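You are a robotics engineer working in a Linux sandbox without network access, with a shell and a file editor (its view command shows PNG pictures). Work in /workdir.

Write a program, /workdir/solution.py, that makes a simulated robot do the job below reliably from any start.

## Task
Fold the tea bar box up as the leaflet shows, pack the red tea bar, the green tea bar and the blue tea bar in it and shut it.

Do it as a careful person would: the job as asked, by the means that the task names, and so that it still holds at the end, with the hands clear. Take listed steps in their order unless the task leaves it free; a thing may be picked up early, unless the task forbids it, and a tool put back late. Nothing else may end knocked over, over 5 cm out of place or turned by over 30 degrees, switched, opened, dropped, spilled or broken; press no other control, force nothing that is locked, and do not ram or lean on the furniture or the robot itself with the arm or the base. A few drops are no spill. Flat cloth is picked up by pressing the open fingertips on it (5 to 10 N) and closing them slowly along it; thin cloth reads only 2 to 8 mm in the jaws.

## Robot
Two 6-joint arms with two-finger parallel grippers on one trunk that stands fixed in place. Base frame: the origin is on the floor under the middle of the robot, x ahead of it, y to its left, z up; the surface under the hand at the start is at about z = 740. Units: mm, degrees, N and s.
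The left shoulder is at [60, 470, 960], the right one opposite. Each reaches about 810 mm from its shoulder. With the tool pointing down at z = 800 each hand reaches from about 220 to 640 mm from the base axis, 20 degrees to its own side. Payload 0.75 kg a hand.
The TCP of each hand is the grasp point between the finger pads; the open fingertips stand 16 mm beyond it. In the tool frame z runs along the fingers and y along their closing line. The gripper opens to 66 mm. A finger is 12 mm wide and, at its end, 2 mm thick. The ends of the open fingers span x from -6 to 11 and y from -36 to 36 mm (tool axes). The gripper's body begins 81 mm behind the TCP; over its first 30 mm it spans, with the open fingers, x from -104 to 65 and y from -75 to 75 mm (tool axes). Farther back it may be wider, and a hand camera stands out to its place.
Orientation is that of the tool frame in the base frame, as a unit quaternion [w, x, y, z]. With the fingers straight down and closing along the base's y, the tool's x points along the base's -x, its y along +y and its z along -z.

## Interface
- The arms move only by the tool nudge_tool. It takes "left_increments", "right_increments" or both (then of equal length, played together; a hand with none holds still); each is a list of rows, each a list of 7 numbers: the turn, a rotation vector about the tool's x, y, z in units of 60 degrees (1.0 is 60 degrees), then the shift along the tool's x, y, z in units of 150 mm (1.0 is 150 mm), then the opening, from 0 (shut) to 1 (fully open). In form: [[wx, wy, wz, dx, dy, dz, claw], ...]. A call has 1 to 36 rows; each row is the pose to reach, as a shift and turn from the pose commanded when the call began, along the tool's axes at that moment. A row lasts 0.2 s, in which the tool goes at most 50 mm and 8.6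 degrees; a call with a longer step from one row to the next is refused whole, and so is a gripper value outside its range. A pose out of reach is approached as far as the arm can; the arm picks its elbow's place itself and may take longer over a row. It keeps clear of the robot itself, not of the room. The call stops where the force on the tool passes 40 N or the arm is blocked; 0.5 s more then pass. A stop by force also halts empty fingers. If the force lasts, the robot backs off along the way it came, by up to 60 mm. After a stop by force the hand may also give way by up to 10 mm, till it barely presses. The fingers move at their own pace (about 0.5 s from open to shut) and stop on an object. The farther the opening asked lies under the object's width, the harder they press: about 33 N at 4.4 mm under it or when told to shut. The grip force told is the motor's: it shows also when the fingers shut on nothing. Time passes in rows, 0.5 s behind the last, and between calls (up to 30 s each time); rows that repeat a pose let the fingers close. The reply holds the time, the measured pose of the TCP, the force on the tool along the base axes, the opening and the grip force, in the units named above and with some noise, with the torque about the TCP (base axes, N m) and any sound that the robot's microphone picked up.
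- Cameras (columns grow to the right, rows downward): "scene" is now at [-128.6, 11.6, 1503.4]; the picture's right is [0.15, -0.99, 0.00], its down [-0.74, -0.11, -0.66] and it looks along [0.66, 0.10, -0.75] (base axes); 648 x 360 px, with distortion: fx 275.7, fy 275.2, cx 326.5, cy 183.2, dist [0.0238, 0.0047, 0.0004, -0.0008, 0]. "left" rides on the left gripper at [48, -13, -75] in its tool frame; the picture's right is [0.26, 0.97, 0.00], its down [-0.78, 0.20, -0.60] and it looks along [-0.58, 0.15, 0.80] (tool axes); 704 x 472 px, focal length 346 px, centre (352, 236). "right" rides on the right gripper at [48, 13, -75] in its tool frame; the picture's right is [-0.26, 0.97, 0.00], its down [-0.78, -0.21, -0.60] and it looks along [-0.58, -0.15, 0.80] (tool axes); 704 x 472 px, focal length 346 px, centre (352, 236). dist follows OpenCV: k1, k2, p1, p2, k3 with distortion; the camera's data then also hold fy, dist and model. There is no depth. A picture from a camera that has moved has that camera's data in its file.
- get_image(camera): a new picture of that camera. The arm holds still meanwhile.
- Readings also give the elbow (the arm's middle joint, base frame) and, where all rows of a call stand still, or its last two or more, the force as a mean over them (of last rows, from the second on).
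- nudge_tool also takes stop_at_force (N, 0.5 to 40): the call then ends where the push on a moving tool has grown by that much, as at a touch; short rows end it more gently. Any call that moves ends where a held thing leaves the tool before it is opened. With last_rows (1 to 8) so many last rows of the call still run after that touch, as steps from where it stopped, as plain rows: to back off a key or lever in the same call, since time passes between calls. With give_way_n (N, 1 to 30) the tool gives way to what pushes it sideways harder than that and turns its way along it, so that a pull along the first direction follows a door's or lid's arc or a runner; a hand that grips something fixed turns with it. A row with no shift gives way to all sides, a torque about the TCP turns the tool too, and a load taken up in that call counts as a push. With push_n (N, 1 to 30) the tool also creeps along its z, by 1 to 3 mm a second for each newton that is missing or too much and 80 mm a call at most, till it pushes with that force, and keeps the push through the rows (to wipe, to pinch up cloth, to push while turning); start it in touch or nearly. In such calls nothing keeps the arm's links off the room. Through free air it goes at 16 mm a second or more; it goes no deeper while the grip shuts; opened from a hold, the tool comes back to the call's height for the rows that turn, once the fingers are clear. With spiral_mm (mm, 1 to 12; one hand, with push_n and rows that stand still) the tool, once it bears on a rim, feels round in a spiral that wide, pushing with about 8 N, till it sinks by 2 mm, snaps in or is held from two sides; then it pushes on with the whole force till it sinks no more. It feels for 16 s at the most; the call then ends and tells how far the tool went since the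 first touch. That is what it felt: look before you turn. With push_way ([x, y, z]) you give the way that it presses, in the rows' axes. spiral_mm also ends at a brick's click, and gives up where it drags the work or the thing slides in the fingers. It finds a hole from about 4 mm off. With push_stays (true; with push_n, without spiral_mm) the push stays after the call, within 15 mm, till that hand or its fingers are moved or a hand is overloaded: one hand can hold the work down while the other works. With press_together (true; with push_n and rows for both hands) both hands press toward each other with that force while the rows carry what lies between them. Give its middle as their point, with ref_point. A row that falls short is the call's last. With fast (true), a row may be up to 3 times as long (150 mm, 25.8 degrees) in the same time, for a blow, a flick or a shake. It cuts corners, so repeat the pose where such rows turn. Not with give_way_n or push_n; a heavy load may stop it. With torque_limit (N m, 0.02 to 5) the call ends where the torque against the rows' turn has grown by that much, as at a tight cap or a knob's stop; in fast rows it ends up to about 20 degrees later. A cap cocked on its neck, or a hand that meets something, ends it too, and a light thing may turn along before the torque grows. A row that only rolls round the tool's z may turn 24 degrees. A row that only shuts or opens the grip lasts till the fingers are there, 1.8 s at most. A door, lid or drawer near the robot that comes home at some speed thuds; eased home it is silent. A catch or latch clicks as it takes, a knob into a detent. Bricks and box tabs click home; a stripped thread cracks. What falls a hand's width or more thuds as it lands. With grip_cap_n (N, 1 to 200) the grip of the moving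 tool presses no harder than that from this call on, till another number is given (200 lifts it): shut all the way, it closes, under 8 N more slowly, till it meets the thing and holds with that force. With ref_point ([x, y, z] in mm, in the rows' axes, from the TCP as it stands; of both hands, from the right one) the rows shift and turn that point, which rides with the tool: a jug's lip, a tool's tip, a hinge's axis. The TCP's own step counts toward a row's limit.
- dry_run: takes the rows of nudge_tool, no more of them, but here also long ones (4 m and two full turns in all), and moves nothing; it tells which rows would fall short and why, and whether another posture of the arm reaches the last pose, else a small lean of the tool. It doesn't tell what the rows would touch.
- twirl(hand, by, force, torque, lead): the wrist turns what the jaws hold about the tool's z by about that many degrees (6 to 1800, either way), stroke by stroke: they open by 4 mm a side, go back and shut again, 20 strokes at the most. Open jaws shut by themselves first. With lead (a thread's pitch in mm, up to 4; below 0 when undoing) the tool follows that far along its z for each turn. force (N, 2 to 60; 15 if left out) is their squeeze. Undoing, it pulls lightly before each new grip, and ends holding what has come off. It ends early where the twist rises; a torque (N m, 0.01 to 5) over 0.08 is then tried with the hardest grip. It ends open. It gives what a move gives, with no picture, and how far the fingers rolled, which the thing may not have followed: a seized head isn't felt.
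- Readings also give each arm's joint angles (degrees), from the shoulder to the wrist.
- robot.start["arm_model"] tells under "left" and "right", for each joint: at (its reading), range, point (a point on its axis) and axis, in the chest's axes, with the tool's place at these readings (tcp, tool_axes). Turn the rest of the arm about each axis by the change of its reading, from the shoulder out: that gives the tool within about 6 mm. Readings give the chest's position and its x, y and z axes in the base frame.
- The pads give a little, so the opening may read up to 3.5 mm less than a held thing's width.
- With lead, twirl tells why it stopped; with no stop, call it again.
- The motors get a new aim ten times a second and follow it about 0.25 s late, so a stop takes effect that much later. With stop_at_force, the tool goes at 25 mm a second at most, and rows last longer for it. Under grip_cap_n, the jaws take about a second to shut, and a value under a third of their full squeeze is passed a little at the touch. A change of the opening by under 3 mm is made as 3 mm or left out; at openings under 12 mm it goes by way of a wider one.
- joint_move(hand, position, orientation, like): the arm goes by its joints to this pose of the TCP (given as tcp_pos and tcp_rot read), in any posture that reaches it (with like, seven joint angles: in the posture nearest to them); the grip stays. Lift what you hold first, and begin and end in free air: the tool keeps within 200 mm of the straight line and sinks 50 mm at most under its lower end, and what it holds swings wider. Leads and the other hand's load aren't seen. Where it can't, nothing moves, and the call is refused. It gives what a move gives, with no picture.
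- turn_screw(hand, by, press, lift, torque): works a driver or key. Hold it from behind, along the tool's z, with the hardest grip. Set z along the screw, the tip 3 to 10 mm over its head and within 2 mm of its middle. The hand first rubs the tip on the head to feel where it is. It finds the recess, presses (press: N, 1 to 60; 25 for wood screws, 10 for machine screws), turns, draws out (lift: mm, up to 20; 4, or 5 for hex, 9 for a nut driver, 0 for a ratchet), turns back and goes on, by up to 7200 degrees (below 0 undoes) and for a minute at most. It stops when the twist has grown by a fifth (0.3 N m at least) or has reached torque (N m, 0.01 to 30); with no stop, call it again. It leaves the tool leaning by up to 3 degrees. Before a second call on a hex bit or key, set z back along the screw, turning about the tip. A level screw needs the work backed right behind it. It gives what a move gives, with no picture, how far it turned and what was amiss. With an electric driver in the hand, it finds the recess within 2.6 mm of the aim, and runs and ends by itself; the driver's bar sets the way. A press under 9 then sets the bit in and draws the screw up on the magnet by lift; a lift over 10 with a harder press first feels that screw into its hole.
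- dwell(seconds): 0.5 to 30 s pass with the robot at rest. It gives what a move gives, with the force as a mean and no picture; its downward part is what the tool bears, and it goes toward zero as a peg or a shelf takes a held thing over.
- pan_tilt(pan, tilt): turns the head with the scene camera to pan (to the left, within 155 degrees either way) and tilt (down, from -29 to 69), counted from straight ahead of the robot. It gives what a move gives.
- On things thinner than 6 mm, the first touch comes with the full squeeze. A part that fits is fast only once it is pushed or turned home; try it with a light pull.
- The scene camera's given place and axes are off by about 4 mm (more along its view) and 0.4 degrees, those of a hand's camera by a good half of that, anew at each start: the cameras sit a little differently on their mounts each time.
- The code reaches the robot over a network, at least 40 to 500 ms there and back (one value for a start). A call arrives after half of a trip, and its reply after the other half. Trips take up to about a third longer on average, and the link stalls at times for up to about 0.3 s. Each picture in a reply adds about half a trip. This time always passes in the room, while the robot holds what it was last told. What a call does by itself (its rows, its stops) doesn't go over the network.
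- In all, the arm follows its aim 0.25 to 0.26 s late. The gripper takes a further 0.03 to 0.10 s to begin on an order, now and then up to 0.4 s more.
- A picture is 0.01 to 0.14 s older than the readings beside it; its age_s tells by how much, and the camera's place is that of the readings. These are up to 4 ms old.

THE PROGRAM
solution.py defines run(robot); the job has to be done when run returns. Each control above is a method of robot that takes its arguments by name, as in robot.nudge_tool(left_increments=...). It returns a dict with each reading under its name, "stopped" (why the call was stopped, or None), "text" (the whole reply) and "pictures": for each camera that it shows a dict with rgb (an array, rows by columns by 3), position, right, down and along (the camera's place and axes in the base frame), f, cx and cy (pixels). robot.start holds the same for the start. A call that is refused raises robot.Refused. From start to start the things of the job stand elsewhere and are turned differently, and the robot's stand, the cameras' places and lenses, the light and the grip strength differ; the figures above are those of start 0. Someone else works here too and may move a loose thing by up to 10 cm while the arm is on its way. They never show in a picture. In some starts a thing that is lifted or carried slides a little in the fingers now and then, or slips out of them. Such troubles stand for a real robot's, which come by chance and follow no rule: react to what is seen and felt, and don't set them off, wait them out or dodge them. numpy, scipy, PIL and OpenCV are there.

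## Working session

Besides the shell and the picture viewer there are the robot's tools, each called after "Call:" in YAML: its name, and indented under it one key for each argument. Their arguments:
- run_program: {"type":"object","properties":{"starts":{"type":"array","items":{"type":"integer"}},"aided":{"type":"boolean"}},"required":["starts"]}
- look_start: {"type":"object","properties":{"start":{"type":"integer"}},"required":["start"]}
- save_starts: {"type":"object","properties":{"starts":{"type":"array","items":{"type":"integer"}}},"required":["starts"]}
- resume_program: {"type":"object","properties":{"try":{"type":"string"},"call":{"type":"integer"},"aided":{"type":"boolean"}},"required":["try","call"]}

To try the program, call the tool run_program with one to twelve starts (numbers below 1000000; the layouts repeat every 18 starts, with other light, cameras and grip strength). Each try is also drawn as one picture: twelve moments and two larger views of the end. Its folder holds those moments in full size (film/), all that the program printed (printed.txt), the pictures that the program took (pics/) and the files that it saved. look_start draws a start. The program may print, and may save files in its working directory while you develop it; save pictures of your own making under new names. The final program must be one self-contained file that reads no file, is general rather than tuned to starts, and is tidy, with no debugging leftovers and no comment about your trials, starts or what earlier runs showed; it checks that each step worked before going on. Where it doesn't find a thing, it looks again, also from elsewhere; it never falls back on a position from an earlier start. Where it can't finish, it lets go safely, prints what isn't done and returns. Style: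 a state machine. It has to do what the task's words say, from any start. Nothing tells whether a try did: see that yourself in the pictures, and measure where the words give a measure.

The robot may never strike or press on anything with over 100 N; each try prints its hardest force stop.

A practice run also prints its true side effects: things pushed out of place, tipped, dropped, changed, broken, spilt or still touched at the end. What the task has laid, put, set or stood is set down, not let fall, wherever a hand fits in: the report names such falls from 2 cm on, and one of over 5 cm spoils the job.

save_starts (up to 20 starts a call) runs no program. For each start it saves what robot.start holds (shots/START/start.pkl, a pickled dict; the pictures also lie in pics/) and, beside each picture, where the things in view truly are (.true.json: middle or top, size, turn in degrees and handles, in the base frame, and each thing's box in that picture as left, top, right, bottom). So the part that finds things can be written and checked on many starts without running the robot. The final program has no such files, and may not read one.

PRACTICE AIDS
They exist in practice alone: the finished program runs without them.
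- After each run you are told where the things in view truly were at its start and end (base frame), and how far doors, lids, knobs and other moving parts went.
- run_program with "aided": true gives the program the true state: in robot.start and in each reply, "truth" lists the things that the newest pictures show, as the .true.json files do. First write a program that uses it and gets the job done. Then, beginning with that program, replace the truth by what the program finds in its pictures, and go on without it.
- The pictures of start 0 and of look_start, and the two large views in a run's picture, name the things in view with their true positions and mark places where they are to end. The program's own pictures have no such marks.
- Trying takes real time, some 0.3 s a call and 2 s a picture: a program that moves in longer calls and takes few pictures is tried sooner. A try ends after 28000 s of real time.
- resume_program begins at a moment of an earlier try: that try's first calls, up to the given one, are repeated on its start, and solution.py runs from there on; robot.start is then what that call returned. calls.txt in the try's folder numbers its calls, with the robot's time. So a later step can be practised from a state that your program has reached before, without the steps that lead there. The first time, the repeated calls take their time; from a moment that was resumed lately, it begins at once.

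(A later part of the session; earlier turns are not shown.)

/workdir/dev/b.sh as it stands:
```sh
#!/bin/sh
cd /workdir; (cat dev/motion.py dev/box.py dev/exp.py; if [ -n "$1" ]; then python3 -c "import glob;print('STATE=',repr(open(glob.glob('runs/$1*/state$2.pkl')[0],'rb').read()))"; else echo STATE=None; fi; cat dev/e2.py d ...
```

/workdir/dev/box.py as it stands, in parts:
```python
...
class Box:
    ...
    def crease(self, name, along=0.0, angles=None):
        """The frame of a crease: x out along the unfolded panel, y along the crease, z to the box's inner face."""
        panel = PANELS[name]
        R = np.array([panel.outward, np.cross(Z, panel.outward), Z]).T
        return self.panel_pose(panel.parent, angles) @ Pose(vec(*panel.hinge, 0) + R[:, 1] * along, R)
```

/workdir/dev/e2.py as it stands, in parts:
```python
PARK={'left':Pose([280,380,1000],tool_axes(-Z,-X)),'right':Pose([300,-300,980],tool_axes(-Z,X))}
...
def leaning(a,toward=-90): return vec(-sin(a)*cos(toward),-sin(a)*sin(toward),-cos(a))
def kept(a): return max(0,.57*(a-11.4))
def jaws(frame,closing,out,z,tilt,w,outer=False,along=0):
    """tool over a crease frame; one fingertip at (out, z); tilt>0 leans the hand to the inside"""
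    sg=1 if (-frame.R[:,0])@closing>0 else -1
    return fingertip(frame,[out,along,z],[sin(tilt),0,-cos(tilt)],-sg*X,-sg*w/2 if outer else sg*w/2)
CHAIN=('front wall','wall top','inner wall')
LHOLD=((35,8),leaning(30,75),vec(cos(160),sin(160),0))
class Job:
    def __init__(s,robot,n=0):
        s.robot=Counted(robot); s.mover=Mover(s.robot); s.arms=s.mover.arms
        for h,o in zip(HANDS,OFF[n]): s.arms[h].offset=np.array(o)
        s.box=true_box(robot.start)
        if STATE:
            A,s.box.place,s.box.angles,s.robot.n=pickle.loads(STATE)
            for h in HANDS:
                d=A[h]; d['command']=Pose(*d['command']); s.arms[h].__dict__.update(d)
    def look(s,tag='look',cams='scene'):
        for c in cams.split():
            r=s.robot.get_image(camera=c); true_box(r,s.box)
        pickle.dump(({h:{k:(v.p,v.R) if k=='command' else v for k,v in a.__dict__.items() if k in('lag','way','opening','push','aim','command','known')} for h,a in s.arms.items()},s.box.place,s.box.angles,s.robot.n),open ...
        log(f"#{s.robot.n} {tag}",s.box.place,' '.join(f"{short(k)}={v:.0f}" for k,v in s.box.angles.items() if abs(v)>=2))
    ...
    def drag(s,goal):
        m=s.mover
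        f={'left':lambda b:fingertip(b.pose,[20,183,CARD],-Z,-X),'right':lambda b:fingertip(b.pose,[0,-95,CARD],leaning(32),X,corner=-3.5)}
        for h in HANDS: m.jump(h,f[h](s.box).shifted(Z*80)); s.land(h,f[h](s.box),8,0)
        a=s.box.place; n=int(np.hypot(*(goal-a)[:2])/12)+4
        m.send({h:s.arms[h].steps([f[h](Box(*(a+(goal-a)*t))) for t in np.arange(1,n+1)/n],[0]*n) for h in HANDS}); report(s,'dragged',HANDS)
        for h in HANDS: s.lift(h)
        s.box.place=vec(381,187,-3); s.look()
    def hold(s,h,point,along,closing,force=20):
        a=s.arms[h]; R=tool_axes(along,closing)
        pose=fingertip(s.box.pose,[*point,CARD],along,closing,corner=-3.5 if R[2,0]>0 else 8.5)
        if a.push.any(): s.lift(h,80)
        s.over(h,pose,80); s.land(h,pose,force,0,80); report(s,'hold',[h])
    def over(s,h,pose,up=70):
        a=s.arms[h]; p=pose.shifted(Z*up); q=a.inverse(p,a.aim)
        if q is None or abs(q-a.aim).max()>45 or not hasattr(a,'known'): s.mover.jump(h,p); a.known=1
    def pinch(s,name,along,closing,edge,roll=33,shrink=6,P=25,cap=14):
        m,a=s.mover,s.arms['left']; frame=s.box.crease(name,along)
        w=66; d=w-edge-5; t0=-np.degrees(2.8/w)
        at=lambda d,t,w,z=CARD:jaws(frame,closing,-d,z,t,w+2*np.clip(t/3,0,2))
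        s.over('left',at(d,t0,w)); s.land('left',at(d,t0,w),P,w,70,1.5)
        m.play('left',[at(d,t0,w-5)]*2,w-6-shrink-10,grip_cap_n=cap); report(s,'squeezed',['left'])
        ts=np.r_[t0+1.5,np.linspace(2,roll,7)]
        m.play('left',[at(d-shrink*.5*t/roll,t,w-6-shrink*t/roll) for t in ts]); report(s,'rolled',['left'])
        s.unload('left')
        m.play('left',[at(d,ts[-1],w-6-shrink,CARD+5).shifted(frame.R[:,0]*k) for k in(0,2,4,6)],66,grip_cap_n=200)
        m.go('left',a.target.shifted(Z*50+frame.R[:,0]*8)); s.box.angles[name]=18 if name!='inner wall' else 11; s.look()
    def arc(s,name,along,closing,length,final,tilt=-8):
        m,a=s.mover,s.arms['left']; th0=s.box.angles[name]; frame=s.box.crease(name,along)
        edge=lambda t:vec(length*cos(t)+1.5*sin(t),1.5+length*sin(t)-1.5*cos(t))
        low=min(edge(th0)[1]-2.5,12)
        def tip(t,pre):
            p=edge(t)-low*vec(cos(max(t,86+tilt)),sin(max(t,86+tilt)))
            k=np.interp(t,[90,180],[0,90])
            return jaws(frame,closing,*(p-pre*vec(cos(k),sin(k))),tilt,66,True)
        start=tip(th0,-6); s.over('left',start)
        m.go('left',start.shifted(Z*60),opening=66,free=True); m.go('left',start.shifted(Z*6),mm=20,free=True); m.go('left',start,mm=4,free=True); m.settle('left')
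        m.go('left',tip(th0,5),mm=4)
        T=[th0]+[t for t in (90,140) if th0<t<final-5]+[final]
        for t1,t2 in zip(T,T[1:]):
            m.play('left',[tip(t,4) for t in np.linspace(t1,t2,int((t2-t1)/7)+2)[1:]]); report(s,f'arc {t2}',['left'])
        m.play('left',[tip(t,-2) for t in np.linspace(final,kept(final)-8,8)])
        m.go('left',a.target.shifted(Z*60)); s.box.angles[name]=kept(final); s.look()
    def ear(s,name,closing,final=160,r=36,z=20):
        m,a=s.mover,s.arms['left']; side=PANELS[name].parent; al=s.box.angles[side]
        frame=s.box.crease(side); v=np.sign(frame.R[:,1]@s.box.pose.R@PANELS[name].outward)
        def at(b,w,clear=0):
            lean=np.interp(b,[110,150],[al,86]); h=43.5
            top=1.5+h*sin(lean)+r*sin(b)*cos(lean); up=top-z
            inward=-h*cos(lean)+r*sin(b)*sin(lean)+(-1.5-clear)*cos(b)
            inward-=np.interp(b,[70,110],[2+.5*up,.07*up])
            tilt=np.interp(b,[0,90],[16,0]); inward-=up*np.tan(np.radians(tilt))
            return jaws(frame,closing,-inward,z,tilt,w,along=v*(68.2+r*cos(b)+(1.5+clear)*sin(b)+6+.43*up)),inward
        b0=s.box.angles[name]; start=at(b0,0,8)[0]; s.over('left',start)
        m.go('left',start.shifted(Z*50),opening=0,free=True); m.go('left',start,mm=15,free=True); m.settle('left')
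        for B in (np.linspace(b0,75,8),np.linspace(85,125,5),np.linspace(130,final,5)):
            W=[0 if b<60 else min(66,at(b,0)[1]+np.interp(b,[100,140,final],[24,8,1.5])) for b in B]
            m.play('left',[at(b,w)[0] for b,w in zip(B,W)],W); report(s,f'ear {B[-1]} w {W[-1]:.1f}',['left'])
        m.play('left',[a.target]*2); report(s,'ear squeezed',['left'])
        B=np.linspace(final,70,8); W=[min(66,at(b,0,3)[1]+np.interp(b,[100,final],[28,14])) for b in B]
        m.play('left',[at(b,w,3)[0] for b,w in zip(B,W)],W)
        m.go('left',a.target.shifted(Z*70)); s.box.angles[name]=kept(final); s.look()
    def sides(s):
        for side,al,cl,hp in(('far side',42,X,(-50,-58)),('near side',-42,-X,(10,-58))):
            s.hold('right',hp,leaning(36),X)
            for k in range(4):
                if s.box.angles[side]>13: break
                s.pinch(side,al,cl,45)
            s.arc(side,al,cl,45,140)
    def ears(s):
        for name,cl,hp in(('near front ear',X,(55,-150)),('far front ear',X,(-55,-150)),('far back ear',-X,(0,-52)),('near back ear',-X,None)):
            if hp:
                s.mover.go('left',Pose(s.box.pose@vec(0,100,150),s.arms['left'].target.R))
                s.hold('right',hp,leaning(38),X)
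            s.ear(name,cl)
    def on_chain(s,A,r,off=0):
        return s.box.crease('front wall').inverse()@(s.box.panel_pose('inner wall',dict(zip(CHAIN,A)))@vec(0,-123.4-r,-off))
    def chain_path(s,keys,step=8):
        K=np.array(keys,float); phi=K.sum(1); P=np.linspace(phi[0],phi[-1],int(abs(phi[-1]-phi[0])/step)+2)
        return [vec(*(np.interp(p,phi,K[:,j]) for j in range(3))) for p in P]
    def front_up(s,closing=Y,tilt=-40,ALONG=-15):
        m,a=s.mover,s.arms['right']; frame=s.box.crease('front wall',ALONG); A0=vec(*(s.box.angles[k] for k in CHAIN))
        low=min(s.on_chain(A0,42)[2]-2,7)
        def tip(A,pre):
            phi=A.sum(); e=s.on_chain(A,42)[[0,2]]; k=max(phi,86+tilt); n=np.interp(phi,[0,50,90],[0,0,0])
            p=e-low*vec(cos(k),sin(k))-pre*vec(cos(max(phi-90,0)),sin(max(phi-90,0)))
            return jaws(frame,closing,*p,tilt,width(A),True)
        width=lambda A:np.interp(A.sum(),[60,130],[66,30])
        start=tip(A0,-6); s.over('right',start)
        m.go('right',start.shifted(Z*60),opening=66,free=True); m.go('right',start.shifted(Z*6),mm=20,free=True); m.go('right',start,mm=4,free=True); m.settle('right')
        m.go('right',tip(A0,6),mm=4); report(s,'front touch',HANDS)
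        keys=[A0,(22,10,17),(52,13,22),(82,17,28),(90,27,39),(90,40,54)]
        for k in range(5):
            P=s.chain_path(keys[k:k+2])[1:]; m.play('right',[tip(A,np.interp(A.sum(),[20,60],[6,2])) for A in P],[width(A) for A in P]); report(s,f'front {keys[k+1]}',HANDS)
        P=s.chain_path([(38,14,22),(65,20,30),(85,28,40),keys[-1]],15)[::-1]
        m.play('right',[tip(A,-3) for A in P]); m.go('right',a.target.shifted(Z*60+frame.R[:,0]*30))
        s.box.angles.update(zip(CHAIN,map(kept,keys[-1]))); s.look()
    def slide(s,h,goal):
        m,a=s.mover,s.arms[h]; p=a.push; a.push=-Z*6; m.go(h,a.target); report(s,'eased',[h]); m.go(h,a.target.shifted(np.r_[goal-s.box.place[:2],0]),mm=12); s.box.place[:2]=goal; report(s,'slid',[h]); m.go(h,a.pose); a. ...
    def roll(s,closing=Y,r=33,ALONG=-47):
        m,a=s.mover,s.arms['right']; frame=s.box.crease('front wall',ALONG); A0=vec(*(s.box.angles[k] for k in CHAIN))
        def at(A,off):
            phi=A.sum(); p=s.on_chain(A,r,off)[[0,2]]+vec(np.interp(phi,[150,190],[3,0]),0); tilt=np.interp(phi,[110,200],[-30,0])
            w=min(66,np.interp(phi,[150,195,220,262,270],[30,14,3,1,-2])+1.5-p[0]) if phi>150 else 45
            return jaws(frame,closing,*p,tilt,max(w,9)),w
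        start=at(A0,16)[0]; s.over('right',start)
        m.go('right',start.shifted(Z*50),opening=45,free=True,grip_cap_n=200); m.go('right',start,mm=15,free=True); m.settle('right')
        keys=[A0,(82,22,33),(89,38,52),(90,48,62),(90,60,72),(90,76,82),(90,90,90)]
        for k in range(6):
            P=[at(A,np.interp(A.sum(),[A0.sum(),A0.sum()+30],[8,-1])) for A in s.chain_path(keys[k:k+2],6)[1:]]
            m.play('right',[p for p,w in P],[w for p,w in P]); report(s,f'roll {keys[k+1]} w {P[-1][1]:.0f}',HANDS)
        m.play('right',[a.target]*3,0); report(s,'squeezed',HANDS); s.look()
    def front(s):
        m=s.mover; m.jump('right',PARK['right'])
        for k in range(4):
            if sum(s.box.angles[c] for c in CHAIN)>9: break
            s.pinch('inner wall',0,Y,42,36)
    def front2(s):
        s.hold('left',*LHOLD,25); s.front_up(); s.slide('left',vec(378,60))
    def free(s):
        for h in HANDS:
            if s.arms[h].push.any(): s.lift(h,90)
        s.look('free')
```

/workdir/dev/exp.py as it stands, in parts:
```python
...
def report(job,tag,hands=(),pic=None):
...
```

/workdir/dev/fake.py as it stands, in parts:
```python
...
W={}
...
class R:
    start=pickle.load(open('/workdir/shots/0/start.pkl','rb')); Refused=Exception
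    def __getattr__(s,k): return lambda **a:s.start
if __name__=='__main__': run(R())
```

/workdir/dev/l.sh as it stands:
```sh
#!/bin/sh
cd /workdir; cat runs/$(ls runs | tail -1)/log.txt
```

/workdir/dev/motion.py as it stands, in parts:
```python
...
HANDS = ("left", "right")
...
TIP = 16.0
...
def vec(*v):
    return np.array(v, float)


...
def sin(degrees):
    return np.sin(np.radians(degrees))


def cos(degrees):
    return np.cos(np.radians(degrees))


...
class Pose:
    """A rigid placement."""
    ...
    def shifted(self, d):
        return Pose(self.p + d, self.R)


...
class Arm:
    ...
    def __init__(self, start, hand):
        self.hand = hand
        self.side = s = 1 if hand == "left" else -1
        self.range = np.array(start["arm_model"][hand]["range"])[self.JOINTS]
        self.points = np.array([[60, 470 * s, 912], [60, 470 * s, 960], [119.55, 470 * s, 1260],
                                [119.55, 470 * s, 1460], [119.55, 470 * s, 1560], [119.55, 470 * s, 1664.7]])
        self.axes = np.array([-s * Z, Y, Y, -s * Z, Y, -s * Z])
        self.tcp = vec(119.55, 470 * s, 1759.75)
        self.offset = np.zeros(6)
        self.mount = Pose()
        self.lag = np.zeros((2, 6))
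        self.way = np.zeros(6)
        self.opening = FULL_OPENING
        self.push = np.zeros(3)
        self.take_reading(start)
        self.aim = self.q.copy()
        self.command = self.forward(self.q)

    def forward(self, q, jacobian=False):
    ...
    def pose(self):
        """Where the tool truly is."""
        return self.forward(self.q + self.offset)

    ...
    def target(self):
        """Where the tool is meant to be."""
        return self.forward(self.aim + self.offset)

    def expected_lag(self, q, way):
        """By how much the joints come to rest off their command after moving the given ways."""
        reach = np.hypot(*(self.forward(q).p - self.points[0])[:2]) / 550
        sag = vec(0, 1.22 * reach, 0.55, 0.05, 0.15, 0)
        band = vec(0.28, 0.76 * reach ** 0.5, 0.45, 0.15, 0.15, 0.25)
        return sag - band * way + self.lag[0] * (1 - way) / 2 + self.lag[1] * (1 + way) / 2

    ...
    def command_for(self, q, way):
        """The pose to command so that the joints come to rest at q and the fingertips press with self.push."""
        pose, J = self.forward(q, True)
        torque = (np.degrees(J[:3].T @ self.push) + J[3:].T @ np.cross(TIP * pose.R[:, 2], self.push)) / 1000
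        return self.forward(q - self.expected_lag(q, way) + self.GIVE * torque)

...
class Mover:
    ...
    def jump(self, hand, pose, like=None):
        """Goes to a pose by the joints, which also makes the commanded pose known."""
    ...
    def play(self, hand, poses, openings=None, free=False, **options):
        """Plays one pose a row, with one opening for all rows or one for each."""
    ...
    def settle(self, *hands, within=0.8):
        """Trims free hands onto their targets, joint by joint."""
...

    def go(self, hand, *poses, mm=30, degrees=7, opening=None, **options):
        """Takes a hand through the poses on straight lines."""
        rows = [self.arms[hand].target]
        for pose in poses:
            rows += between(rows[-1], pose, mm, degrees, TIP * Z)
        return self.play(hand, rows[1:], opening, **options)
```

```bash
cd /workdir; dev/l.sh | sed 's/NBE=[0-9]* //; s/FBE=[0-9]* //' | cut -c1-290
```

```text
#238 look [369.4 195.4   0.5] IW=8 NS=69 NFE=85 FS=63 FFE=82 FBE=91
359 #250 hold: IW=8 NS=69 NFE=85 FS=63 FFE=82 | box [-0.4  0.6  1. ] yaw 1 | l tip [36.6  6.5  4. ] e [ 2.7  1.4 -0.8] F [ 4.8 -5.  24.5] w 0.0 
369 #257 front touch: WT=2 IW=9 NS=69 NFE=85 FS=63 FFE=82 | box [-0.4  0.6  1. ] yaw 1 | l tip [36.2  6.8  4. ] e [ 2.2  1.6 -0.7] F [ 5.4 -4.4 25.2] w 0.0 | r tip [ -10.7 -132.9   23.7] e [ 1.8 -3.2 -1.1] F [-0.8 -3.8  0.5] w 66.1 
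371 #258 front (22, 10, 17): FW=18 WT=10 IW=17 NS=69 NFE=85 FS=63 FFE=82 | box [-0.4  0.6  1. ] yaw 1 | l tip [36.   6.8  4.1] e [ 2.1  1.7 -0.7] F [ 5.4 -3.5 24.9] w 0.0 | r tip [ -12.  -120.    61.8] e [ 0.5 -4.3 -7.8] F [-0.2 -1.2 -3.8] w 66.1 
373 #259 front (52, 13, 22): FW=52 WT=11 IW=19 NS=69 NFE=85 FS=63 FFE=82 | box [-0.4  0.6  1. ] yaw 1 | l tip [36.   6.9  4. ] e [ 2.1  1.7 -0.7] F [ 5.6 -2.9 23.7] w 0.0 | r tip [-11.7 -87.1  93.4] e [ 0.8 -3.5 -2.6] F [-3.9 -5.   1.2] w 52.4 
375 #260 front (82, 17, 28): FW=87 WT=10 IW=18 NS=69 NFE=90 FS=63 FFE=91 | box [-0.4  1.6  1. ] yaw 1 | l tip [35.9  7.   4.1] e [ 2.   1.9 -0.7] F [ 5.9 -3.5 25.4] w 0.0 | r tip [ -8.2 -46.3  92.6] e [ 4.3 -3.8  1. ] F [-2.4 -5.1  0.9] w 31.9 
376 #261 front (90, 27, 39): FW=100 WT=15 IW=23 NS=67 NFE=122 FS=63 FFE=114 | box [-0.4  1.6  1. ] yaw 1 | l tip [35.8  7.1  4.1] e [ 1.9  1.9 -0.7] F [ 6.  -4.2 24. ] w 0.0 | r tip [ -8.6 -24.7  83.2] e [ 3.9 -1.1  6.7] F [-3.2 -6.   3.7] w 28.9 
378 #262 front (90, 40, 54): FW=105 WT=23 IW=26 NS=65 NFE=139 FS=61 FFE=129 | box [-0.4  1.6  1. ] yaw 1 | l tip [35.8  7.1  4.1] e [ 1.9  1.9 -0.7] F [ 6.  -3.9 23.5] w 0.0 | r tip [ -8.9 -14.8  75.1] e [ 3.6  4.7 16.8] F [ 0.5 -1.4  5.3] w 28.5 
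#265 look [368.4 196.8   0.6] FW=55 WT=8 IW=11 NS=64 NFE=86 FS=59 FFE=83 FBE=90
384 #266 eased: FW=55 WT=8 IW=11 NS=64 NFE=85 FS=59 FFE=83 | box [-0.4  0.2  1. ] yaw 0 | l tip [36.3  5.6  4.5] e [ 1.3  2.  -0.3] F [ 2.6 -0.2  6.4] w 0.0 
387 #267 slid: FW=53 WT=8 IW=11 NS=64 NFE=85 FS=59 FFE=82 | box [ 0.2 17.   1. ] yaw -3 | l tip [39.1 12.6  5.1] e [4.1 9.  0.3] F [-2.   4.7  7.3] w 0.0 
389 #269 pressed: FW=53 WT=8 IW=11 NS=64 NFE=85 FS=59 FFE=82 | box [ 0.2 17.   1. ] yaw -3 | l tip [39.1 12.6  4.3] e [ 0.1 -0.1 -0.8] F [ 1.8 -3.4 28.2] w 0.0 
#270 look [378.4  77.2  -1.9] FW=53 WT=8 IW=11 NS=64 NFE=85 FS=59 FFE=82 FBE=90
397 #274 roll (82, 22, 33) w 45: FW=95 WT=10 IW=13 NS=64 NFE=102 FS=59 FFE=102 | box [-0.4 -0.2  1. ] yaw -0 | l tip [38.7 -2.8  4.2] e [ 0.   0.1 -0.8] F [ 1.7 -2.8 27.7] w 0.0 | r tip [-41.5 -77.1  66.9] e [ 3.  -0.7 -0.6] F [-2.  -3.5  1.3] w 44.8 
400 #275 roll (89, 38, 52) w 57: FW=107 WT=24 IW=25 NS=62 NFE=140 FS=60 FFE=135 | box [-0.4 -0.2  1. ] yaw -0 | l tip [38.7 -2.8  4.2] e [ 0.   0.1 -0.8] F [ 1.3 -3.2 27. ] w 0.0 | r tip [-41.3 -61.4  56. ] e [3.2 2.8 6.5] F [-1.4 -2.7  5.6] w 58.1 
402 #276 roll (90, 48, 62) w 50: FW=109 WT=34 IW=26 NS=61 NFE=145 FS=59 FFE=143 | box [-0.4 -0.2  1. ] yaw -0 | l tip [38.7 -2.7  4.2] e [ 0.   0.2 -0.8] F [ 2.4 -2.  26.8] w 0.0 | r tip [-41.3 -54.5  52.6] e [ 3.2  5.6 12.3] F [-1.9 -4.1  9.7] w 49.0 
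403 #277 roll (90, 60, 72) w 35: FW=108 WT=38 IW=27 NS=60 NFE=145 FS=59 FFE=144 | box [-0.4 -0.2  1. ] yaw -0 | l tip [38.7 -2.7  4.1] e [ 0.   0.2 -0.9] F [ 2.2 -3.  26.8] w 0.0 | r tip [-41.3 -47.6  51.2] e [ 3.2 10.8 23. ] F [-1.9 -2.8 19. ] w 34.6 
405 #278 roll (90, 76, 82) w 23: FW=105 WT=51 IW=25 NS=63 NFE=152 FS=61 FFE=152 | box [-0.4 -0.2  1. ] yaw -0 | l tip [38.7 -2.8  4.1] e [ 0.   0.1 -0.9] F [ 1.7 -1.8 28.6] w 0.0 | r tip [-41.1 -46.   47.5] e [ 3.4 17.4 29.8] F [ 1.7  7.2 12.3] w 22.8 
407 #279 roll (90, 90, 90) w 7: FW=105 WT=55 IW=20 NS=63 NFE=152 FS=61 FFE=152 | box [-0.4 -0.2  1. ] yaw -0 | l tip [38.7 -2.7  4.1] e [ 0.   0.2 -0.9] F [ 1.  -2.5 27.2] w 0.0 | r tip [-40.7 -50.4  47.8] e [ 3.8 18.4 34.3] F [ 0.7  3.7 17. ] w 8.0 
409 #280 squeezed: FW=106 WT=53 IW=14 NS=63 NFE=148 FS=61 FFE=147 | box [-0.4  0.8  1. ] yaw -0 | l tip [38.9 -2.4  4.1] e [ 0.2  0.5 -0.9] F [ 2.2 -2.9 26.8] w 0.0 | r tip [-40.3 -50.3  48.3] e [ 4.2 18.5 34.8] F [ 0.3  4.8 15. ] w 0.0 
#281 look [378.4  77.6  -2.2] FW=106 WT=53 IW=14 NS=63 NFE=148 FS=61 FFE=147 FBE=90
```

```bash
cd /workdir; python3 - <<'E'
s=open('dev/motion.py').read()
s=s.replace("""        self.push = np.zeros(3)
        self.take""","""        self.push = np.zeros(3)
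        self.strain = np.zeros(6)
        self.take""")
s=s.replace("return self.forward(q - self.expected_lag(q, way) + self.GIVE * torque)","return self.forward(q - self.expected_lag(q, way) + self.GIVE * torque + self.strain)")
s=s.replace("""    def go(self, hand,""","""    def stiffen(self, hand, limit):
        \"\"\"Makes up for what a load has bent the joints by, as long as the force stays under the limit.\"\"\"
        arm = self.arms[hand]
        if np.linalg.norm(arm.force) < limit:
            arm.strain = arm.strain + 0.8 * np.clip(arm.aim - arm.q, -1.2, 1.2)

    def go(self, hand,""")
open('dev/motion.py','w').write(s)
s=open('dev/e2.py').read()
i=s.index("        keys=[A0,(82,22,33)"); j=s.index("    def front(s):")
s=s[:i]+'''        keys=[A0,(78,14,20),(86,24,31),(88,34,42),(89,44,53),(90,52,62),(90,60,71),(90,68,79),(90,78,86),(90,90,90)]
        for k in range(len(keys)-1):
            P=[at(A,np.interp(A.sum(),[A0.sum(),A0.sum()+30],[8,0])) for A in s.chain_path(keys[k:k+2],6)[1:]]
            m.play('right',[p for p,w in P],[w for p,w in P])
            for i in range(3):
                if np.linalg.norm(a.pose.p-a.target.p)<2.5 or np.linalg.norm(a.force)>24: break
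                m.stiffen('right',24); m.play('right',[a.target])
            report(s,f'roll {keys[k+1]} w {P[-1][1]:.0f} i {i}',['right'])
        m.play('right',[a.target]*3,0); report(s,'squeezed',HANDS); s.look()
'''+s[j:]
s=s.replace("'push','aim'","'push','strain','aim'")
open('dev/e2.py','w').write(s)
E
cat > dev/r.py <<'E'
def run(robot):
    s=Job(robot); m=s.mover
    s.roll()
E
dev/b.sh 027 270; head -3 runs/027_start0/calls.txt; tail -12 runs/027_start0/calls.txt | head -3
```

```text
1 0.1 s get_image
2 1.9 s joint_move
3 3.5 s nudge_tool
270 389.6 s get_image
271 391.6 s nudge_tool
272 393.3 s nudge_tool
```

Call:
resume_program:
  try: "027_start0"
  call: 270
  aided: true

```text
start 0: the program ran to its end; ended at 428 s after 27 calls; force stops 0; side effects: gs flat box front is still touched; gs flat box inner is still touched; picture: runs/028_start0/film.png
truly, at the start (base frame, mm): tea bar box middle [400.0, 58.0, 741.0], turned -9.0 degrees; tea bar middle [568.0, -317.0, 749.0], turned 29.0 degrees; tea bar box inside top [400.0, 60.0, 743.0], turned -9.0 degrees; tea bar middle [413.0, -242.0, 749.0], turned 169.0 degrees; tea bar middle [632.0, -202.0, 749.0], turned -165.0 degrees; tea bar box inner wall middle [378.0, -86.0, 741.0], turned to 0.0 degrees (shut 90.0, open 0.0); tea bar box wall top middle [382.0, -61.0, 741.0], turned to -0.0 degrees (shut 90.0, open 0.0); tea bar box left side middle [292.0, 74.0, 741.0], turned to 0.0 degrees (shut 90.0, open 0.0); tea bar box front wall middle [386.0, -35.0, 741.0], turned to -0.0 degrees (shut 90.0, open 0.0); tea bar box right front ear middle [493.0, -54.0, 741.0], turned to -0.0 degrees (shut 90.0, open 0.0); tea bar box left back ear middle [306.0, 167.0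, 741.0], turned to 0.0 degrees (shut 90.0, open 0.0); tea bar box left front ear middle [278.0, -21.0, 741.0], turned to -0.0 degrees (shut 90.0, open 0.0); tea bar box back wall middle [414.0, 151.0, 741.0], turned to -0.0 degrees (shut 90.0, open 0.0); tea bar box left lid wing middle [330.0, 257.0, 741.0], turned to 0.0 degrees (shut 90.0, open 0.0); tea bar box lid middle [428.0, 239.0, 741.0], turned to -0.0 degrees (shut 90.0, open 0.0); tea bar box right side middle [508.0, 42.0, 741.0], turned to 0.0 degrees (shut 90.0, open 0.0)
truly, at the end (base frame, mm): tea bar box middle [380.0, 83.0, 741.0], turned -2.0 degrees; tea bar middle [568.0, -317.0, 749.0], turned 29.0 degrees; tea bar box inside top [380.0, 84.0, 743.0], turned -2.0 degrees; tea bar middle [413.0, -242.0, 749.0], turned 169.0 degrees; tea bar middle [632.0, -202.0, 749.0], turned -165.0 degrees; tea bar box wall top middle [377.0, 12.0, 784.0], turned to 143.4 degrees (shut 90.0, open 0.0); tea bar box front wall middle [377.0, 10.0, 764.0], turned to 88.3 degrees (shut 90.0, open 0.0); tea bar box inner wall middle [378.0, 27.0, 763.0], turned to 2.7 degrees (shut 90.0, open 0.0); tea bar box right side middle [478.0, 78.0, 761.0], turned to 59.1 degrees (shut 90.0, open 0.0); tea bar box left front ear middle [289.0, 46.0, 765.0], turned to 165.3 degrees (shut 90.0, open 0.0); tea bar box right front ear middle [469.0, 38.0, 765.0], turned to 163.6 degrees (shut 90.0, open 0.0); tea bar box right back ear middle [459.0, 147.0, 774.0], turned to 90.4 degrees (shut 90.0, open 0.0); tea bar box left side middle [284.0, 87.0, 762.0], turned to 64.2 degrees (shut 90.0, open 0.0); tea bar box back wall middle [384.0, 177.0, 741.0], turned to -0.0 degrees (shut 90.0, open 0.0); tea bar box left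 back ear middle [310.0, 155.0, 773.0], turned to 87.9 degrees (shut 90.0, open 0.0); tea bar box lid middle [388.0, 266.0, 742.0], turned to -0.0 degrees (shut 90.0, open 0.0)
truly, parts that move: tea bar box inner wall turns from 90 (shut) to 0 (open) degrees: 0 at the start, 0 to 26 on the way, 2.7 at the end; tea bar box wall top turns from 90 (shut) to 0 (open) degrees: -0 at the start, -0 to 143.4 on the way, 143.4 at the end; tea bar box left side turns from 90 (shut) to 0 (open) degrees: 0 at the start, 0 to 68.6 on the way, 64.2 at the end; tea bar box front wall turns from 90 (shut) to 0 (open) degrees: -0 at the start, -0 to 108.5 on the way, 88.3 at the end; tea bar box right front ear turns from 90 (shut) to 0 (open) degrees: -0 at the start, -0 to 164.8 on the way, 163.6 at the end; tea bar box left back ear turns from 90 (shut) to 0 (open) degrees: 0 at the start, 0 to 88.2 on the way, 87.9 at the end; tea bar box left front ear turns from 90 (shut) to 0 (open) degrees: -0 at the start, -0 to 165.7 on the way, 165.3 at the end; tea bar box back wall turns from 90 (shut) to 0 (open) degrees: -0 at the start, -0 to 0.2 on the way, -0 at the end
```

```bash
cd /workdir; dev/l.sh | sed 's/NBE=[0-9]* //; s/FBE=[0-9]* //' | cut -c1-290
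```

```text
398 #275 roll (78, 14, 20) w 45 i 1: FW=83 WT=9 IW=11 NS=64 NFE=86 FS=59 FFE=86 | box [-0.4 -0.2  1. ] yaw -0 | r tip [-43.2 -92.3  70.8] e [ 1.3  0.1 -1.7] F [-0.8 -2.8  0.8] w 44.8 
400 #276 roll (86, 24, 31) w 45 i 0: FW=97 WT=12 IW=14 NS=64 NFE=106 FS=59 FFE=107 | box [-0.4 -0.2  1. ] yaw -0 | r tip [-43.7 -72.   67.7] e [ 0.8 -0.1  0.6] F [-2.4 -4.1  2.2] w 44.8 
404 #279 roll (88, 34, 42) w 58 i 2: FW=104 WT=22 IW=23 NS=61 NFE=126 FS=60 FFE=125 | box [-0.4 -0.2  1. ] yaw -0 | r tip [-44.1 -66.7  57.2] e [0.4 1.9 0.4] F [-1.5 -2.6  5.3] w 57.0 
409 #283 roll (89, 44, 53) w 55 i 2: FW=106 WT=41 IW=26 NS=60 NFE=144 FS=59 FFE=144 | box [-0.4 -0.2  1. ] yaw -0 | r tip [-44.3 -60.1  49.5] e [0.2 2.5 2.2] F [2.3 5.  8.8] w 54.7 
412 #285 roll (90, 52, 62) w 48 i 1: FW=102 WT=75 IW=26 NS=65 NFE=164 FS=61 FFE=163 | box [-0.4 -0.2  1. ] yaw -0 | r tip [-44.2 -58.9  38.3] e [ 0.3  0.5 -0.3] F [2.  2.7 6.2] w 48.3 
417 #289 roll (90, 60, 71) w 36 i 2: FW=80 WT=117 IW=19 NS=65 NFE=160 FS=60 FFE=159 | box [-0.4 -0.2  1. ] yaw -0 | r tip [-45.9 -60.4  23.3] e [-1.4 -2.5 -6. ] F [ 2.1  3.3 -2.1] w 36.5 
419 #290 roll (90, 68, 79) w 29 i 0: FW=85 WT=118 IW=18 NS=65 NFE=163 FS=60 FFE=162 | box [-0.4 -0.2  1. ] yaw -0 | r tip [-45.  -61.5  26.5] e [0. 0. 0.] F [ 0.  -0.5  0.4] w 27.7 stopped in row 4 (right hand): the held thing left the tool; the commanded pose is now the measured one stopp
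421 #291 roll (90, 78, 86) w 20 i 0: FW=92 WT=113 IW=17 NS=65 NFE=166 FS=60 FFE=165 | box [0.5 1.8 1. ] yaw -0 | r tip [-42.2 -60.2  34.5] e [0. 0. 0.] F [ 0.1 -0.2  0.7] w 19.0 stopped in row 4 (right hand): the held thing left the tool; the commanded pose is now the measured one stopped 
426 #295 roll (90, 90, 90) w 8 i 2: FW=88 WT=138 IW=8 NS=64 NFE=165 FS=59 FFE=164 | box [1.4 5.9 1. ] yaw -0 | r tip [-40.8 -61.9  34.5] e [ 3.7  5.9 21. ] F [-3.5 -4.4 12.1] w 10.6 
428 #296 squeezed: FW=88 WT=143 IW=3 NS=64 NFE=165 FS=59 FFE=164 | box [1.4 5.9 1. ] yaw -0 | l tip [39.1 -1.7  5.2] e [0.4 1.2 0.2] F [ 0.  -0.4  0. ] w 0.0 | r tip [-40.7 -62.3  34.5] e [ 3.8  5.5 21. ] F [-3.5 -6.2 13.3] w 9.9 
#297 look [380.2  82.6  -2.3] FW=88 WT=143 IW=3 NS=64 NFE=165 FS=59 FFE=164 FBE=90
```

```bash
cd /workdir; python3 - <<'E'
s=open('dev/e2.py').read()
i=s.index("    def arc("); j=s.index("    def ear(")
s=s[:i]+'''    def force_path(s,h,poses,openings=None,chunk=3,within=2.5,limit=24,tag=None):
        m,a=s.mover,s.arms[h]; W=np.broadcast_to(a.opening if openings is None else openings,len(poses))
        for k in range(0,len(poses),chunk):
            stop=m.play(h,poses[k:k+chunk],W[k:k+chunk])
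            if stop and 'held' in stop: m.play(h,poses[k:k+chunk][-1:],W[k:k+chunk][-1:])
            for i in range(3):
                if np.linalg.norm(a.pose@(TIP*Z)-a.target@(TIP*Z))<within or np.linalg.norm(a.force)>limit: break
                m.stiffen(h,limit); m.play(h,[a.target])
            if tag: report(s,f'{tag} {k} i{i}',[h])
    def relax(s,h):
        a=s.arms[h]; a.strain=np.zeros(6); s.mover.play(h,[a.target])
    def come(s,h,start,opening,up=60):
        m=s.mover; s.over(h,start,up)
        m.go(h,start.shifted(Z*up),opening=opening,free=True,grip_cap_n=200); m.go(h,start.shifted(Z*6),mm=20,free=True); m.go(h,start,mm=4,free=True); m.settle(h)
    def arc(s,name,along,closing,length,final,tilt=-8):
        m,a=s.mover,s.arms['left']; th0=s.box.angles[name]; frame=s.box.crease(name,along)
        edge=lambda t:vec(length*cos(t)+1.5*sin(t),1.5+length*sin(t)-1.5*cos(t))
        low=min(edge(th0)[1]-2.5,9)
        def tip(t,pre):
            p=edge(t)-low*vec(cos(max(t,86+tilt)),sin(max(t,86+tilt)))
            k=np.interp(t,[90,180],[0,90])
            return jaws(frame,closing,*(p-pre*vec(cos(k),sin(k))),tilt,66,True)
        s.come('left',tip(th0,-6),66)
        m.go('left',tip(th0,5),mm=4)
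        T=np.linspace(th0,120,14)[1:]; m.play('left',[tip(t,np.interp(t,[60,120],[5,2])) for t in T]); report(s,f'arc 120',['left'])
        s.force_path('left',[tip(t,0) for t in np.linspace(120,final,9)[1:]],chunk=2,within=1.5,limit=26,tag='arc')
        s.relax('left')
        m.play('left',[tip(t,-2) for t in np.linspace(final,kept(final)-8,8)])
        m.go('left',a.target.shifted(Z*60)); s.box.angles[name]=kept(final); s.look()
'''+s[j:]
s=s.replace("""        def at(b,w,clear=0):
""","""        def at(b,w,clear=0):
            r=np.interp(b,[0,70],[20,36])
""").replace("final=160,r=36,z=20","final=158,z=20")
s=s.replace("start=at(b0,0,8)[0]; s.over('left',start)\n        m.go('left',start.shifted(Z*50),opening=0,free=True); m.go('left',start,mm=15,free=True); m.settle('left')","s.come('left',at(b0,0,10+max(0,-b0)*.5)[0],0,50)")
s=s.replace("; report(s,f'ear {B[-1]} w {W[-1]:.1f}',['left'])","")
i=s.index("    def sides(s)"); j=s.index("    def ears(")
s=s[:i]+'''    def sides(s):
        s.mover.jump('right',PARK['right'])
        for side,al,cl in(('far side',0,X),('near side',0,-X)):
            for k in range(4):
                if s.box.angles[side]>13: break
                s.pinch(side,al,cl,45,cap=CAP)
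        s.mover.go('left',Pose(s.box.pose@vec(0,100,150),s.arms['left'].target.R))
        s.hold('right',(0,-55),leaning(36),X,25)
        for side,al,cl in(('near side',-40,-X),('far side',40,-X)): s.arc(side,al,cl,45,160)
'''+s[j:]
i=s.index("    def front_up("); j=s.index("    def slide(")
s=s[:i]+'''    def hem(s,closing=Y,along=-47):
        m,a=s.mover,s.arms['right']; frame=s.box.crease('front wall',along); A0=vec(*(s.box.angles[k] for k in CHAIN))
        low=min(s.on_chain(A0,45)[2]-2,8)
        def tip(A,pre):
            phi=A.sum(); tilt=np.interp(phi,[40,90,170],[-25,-8,-16]); k=max(phi,115+tilt)
            p=s.on_chain(A,45)[[0,2]]-low*vec(cos(k),sin(k))-pre*vec(cos(max(phi-90,0)),sin(max(phi-90,0)))
            return jaws(frame,closing,p[0]+2,p[1],tilt,0)
        s.come('right',tip(A0,-7),0); m.go('right',tip(A0,6),mm=4); report(s,'hem touch',['right'])
        P=s.chain_path([A0,(14,9,15),(26,11,19)],7)[1:]; m.play('right',[tip(A,6) for A in P]); report(s,'hem up',['right'])
        P=s.chain_path([(26,11,19),(14,28,36),(5,48,58),(0,68,80),(0,82,96)],7)[1:]
        s.force_path('right',[tip(A,1) for A in P],tag='hem')
        s.relax('right'); m.play('right',[tip(A,-4) for A in s.chain_path([(8,34,42),(0,82,96)],15)[::-1]]); m.go('right',a.target.shifted(Z*50+frame.R[:,0]*15))
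        s.box.angles.update(zip(CHAIN,(8,40,48))); s.look()
    def front_up(s,closing=Y,along=-30,tilt=-36):
        m,a=s.mover,s.arms['right']; frame=s.box.crease('front wall',along); A0=vec(*(s.box.angles[k] for k in CHAIN))
        def tip(t,pre):
            A=vec(t,*A0[1:]); N=np.array([s.on_chain(A,0)[[0,2]],vec(45*cos(t)+1.5*sin(t),1.5+45*sin(t)-1.5*cos(t))]); k=115+tilt
            n=vec(sin(k),-cos(k)); nose=N[np.argmax(N@n)]; nose=N[0]+n*((nose-N[0])@n)
            p=nose-low*vec(cos(k),sin(k))
            return jaws(frame,closing,p[0]+2-pre,p[1],tilt,0)
        low=min(s.on_chain(A0,0)[2]-2,14)
        s.come('right',tip(A0[0],-7),0); m.go('right',tip(A0[0],6),mm=4); report(s,'front touch',['right'])
        m.play('right',[tip(t,6).shifted(Z*np.interp(t,[A0[0],30],[0,3])) for t in np.linspace(A0[0],50,7)[1:]]); report(s,'front 50',['right'])
        m.play('right',[tip(t,3) for t in np.linspace(50,85,6)[1:]]); report(s,'front 85',['right'])
        m.play('right',[tip(t,-4) for t in np.linspace(85,30,5)]); m.go('right',a.target.shifted(frame.R[:,0]*20),a.target.shifted(Z*70+frame.R[:,0]*30))
        s.box.angles['front wall']=42; s.look()
'''+s[j:]
i=s.index("    def roll("); j=s.index("    def front(s):")
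s=s[:i]+'''    def roll(s,closing=Y,r=33,along=-47):
        m,a=s.mover,s.arms['right']; frame=s.box.crease('front wall',along); A0=vec(*(s.box.angles[k] for k in CHAIN))
        def at(A,off=0):
            t=A[0]; h=np.interp(A.sum(),[190,270],[25,13.5]); o=vec(h*cos(t)+(1.5+off)*sin(t),1.5+h*sin(t)-(1.5+off)*cos(t))
            i=s.on_chain(A,r)[[0,2]]; k=np.interp(t,[70,90],[0,1]); tilt=-np.degrees(np.arctan2(i[1]-o[1],o[0]-i[0]))
            tilt=-42*(1-k)+tilt*k; w=66*(1-k)+np.linalg.norm(i-o)*k
            return jaws(frame,closing,*o,tilt,w,True),w
        start=at(A0,8)[0]; s.over('right',start.shifted(frame.R[:,0]*30))
        P=[start.shifted(-start.R[:,2]*d) for d in (70,0)]
        m.go('right',P[0],opening=66,free=True,grip_cap_n=200); m.go('right',P[1],mm=15,free=True); m.settle('right'); report(s,'roll start',['right'])
        P=[at(vec(t,*A0[1:])) for t in np.linspace(A0[0],88,8)]; s.force_path('right',[p for p,w in P],[w for p,w in P],chunk=4,tag='wall')
        P=[at(A) for A in s.chain_path([(88,*A0[1:]),(90,60,70),(90,78,86),(90,90,90)],5)[1:]]
        s.force_path('right',[p for p,w in P],[w for p,w in P],within=2,tag='roll')
        m.play('right',[a.target]*3,0); report(s,'squeezed',HANDS); s.look()
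'''+s[j:]
s=s.replace("s.hold('left',*LHOLD,25); s.front_up();","s.hold('left',*LHOLD,25); s.hem(); s.front_up();")
s=s.replace("class Job:","CAP=14\nclass Job:").replace("s.pinch('inner wall',0,Y,42,36)","s.pinch('inner wall',0,Y,42,36,cap=CAP)")
s=s.replace("        s.box.angles[name]=18 if","        s.box.angles[name]=18 if")
open('dev/e2.py','w').write(s)
E
cat > dev/r.py <<'E'
CAP=9
def run(robot):
    s=Job(robot); m=s.mover
    s.look(); s.drag(vec(372,202,-4)); s.sides(); s.ears(); s.free(); s.front(); s.front2(); s.roll()
E
sed -i 's/    def __getattr__(s,k): return lambda/    def __getattr__(s,k): return lambda/' dev/fake.py; dev/b.sh; python3 dev/fake.py | cut -c1-120
```

```text
  -- [400.  58.  -9.] 
  -- [381. 187.  -3.] 
  -- [381. 187.  -3.] FS=18
  -- [381. 187.  -3.] NS=18 FS=18
  -- [381. 187.  -3.] NS=85 FS=18
  -- [381. 187.  -3.] NS=85 FS=85
  -- [381. 187.  -3.] NS=85 NFE=84 FS=85
  -- [381. 187.  -3.] NS=85 NFE=84 FS=85 FFE=84
  -- [381. 187.  -3.] NS=85 NFE=84 FS=85 FFE=84 FBE=84
  -- [381. 187.  -3.] NS=85 NFE=84 NBE=84 FS=85 FFE=84 FBE=84
  -- [381. 187.  -3.] NS=85 NFE=84 NBE=84 FS=85 FFE=84 FBE=84
  -- [381. 187.  -3.] IW=11 NS=85 NFE=84 NBE=84 FS=85 FFE=84 FBE=84
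  -- [381. 187.  -3.] FW=8 WT=40 IW=48 NS=85 NFE=84 NBE=84 FS=85 FFE=84 FBE=84
  -- [381. 187.  -3.] FW=42 WT=40 IW=48 NS=85 NFE=84 NBE=84 FS=85 FFE=84 FBE=84
slid {'box': 4}
  -- [378.  60.  -3.] FW=42 WT=40 IW=48 NS=85 NFE=84 NBE=84 FS=85 FFE=84 FBE=84
roll 15 i0 {'hands': 16}
roll 18 i0 {'hands': 13}
squeezed {'hands': 13}
  -- [378.  60.  -3.] FW=42 WT=40 IW=48 NS=85 NFE=84 NBE=84 FS=85 FFE=84 FBE=84
```

```bash
cd /workdir && ls && ls dev runs && cat dev/r.py && wc -l dev/*.py solution.py
```

```text
__pycache__
dev
pics
runs
shots
solution.py
start0
dev:
b.sh
base.py
box.py
e1.py
e2.py
exp.py
fake.py
flat.py
kin.py
l.sh
mont.py
motion.py
r.py

runs:
002_start0
003_start0
004_start0
004_start4
005_start0
006_start0
007_start0
008_start0
009_start0
010_start0
011_start0
012_start0
013_start0
014_start0
015_start0
016_start0
017_start0
018_start0
019_start0
020_start0
021_start0
022_start0
023_start0
024_start0
025_start0
026_start0
027_start0
028_start0
CAP=9
def run(robot):
    s=Job(robot); m=s.mover
    s.look(); s.drag(vec(372,202,-4)); s.sides(); s.ears(); s.free(); s.front(); s.front2(); s.roll()
   32 dev/base.py
   64 dev/box.py
   82 dev/e1.py
  196 dev/e2.py
   71 dev/exp.py
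   52 dev/fake.py
   53 dev/flat.py
   30 dev/kin.py
   16 dev/mont.py
  314 dev/motion.py
    4 dev/r.py
  650 solution.py
 1564 total
```

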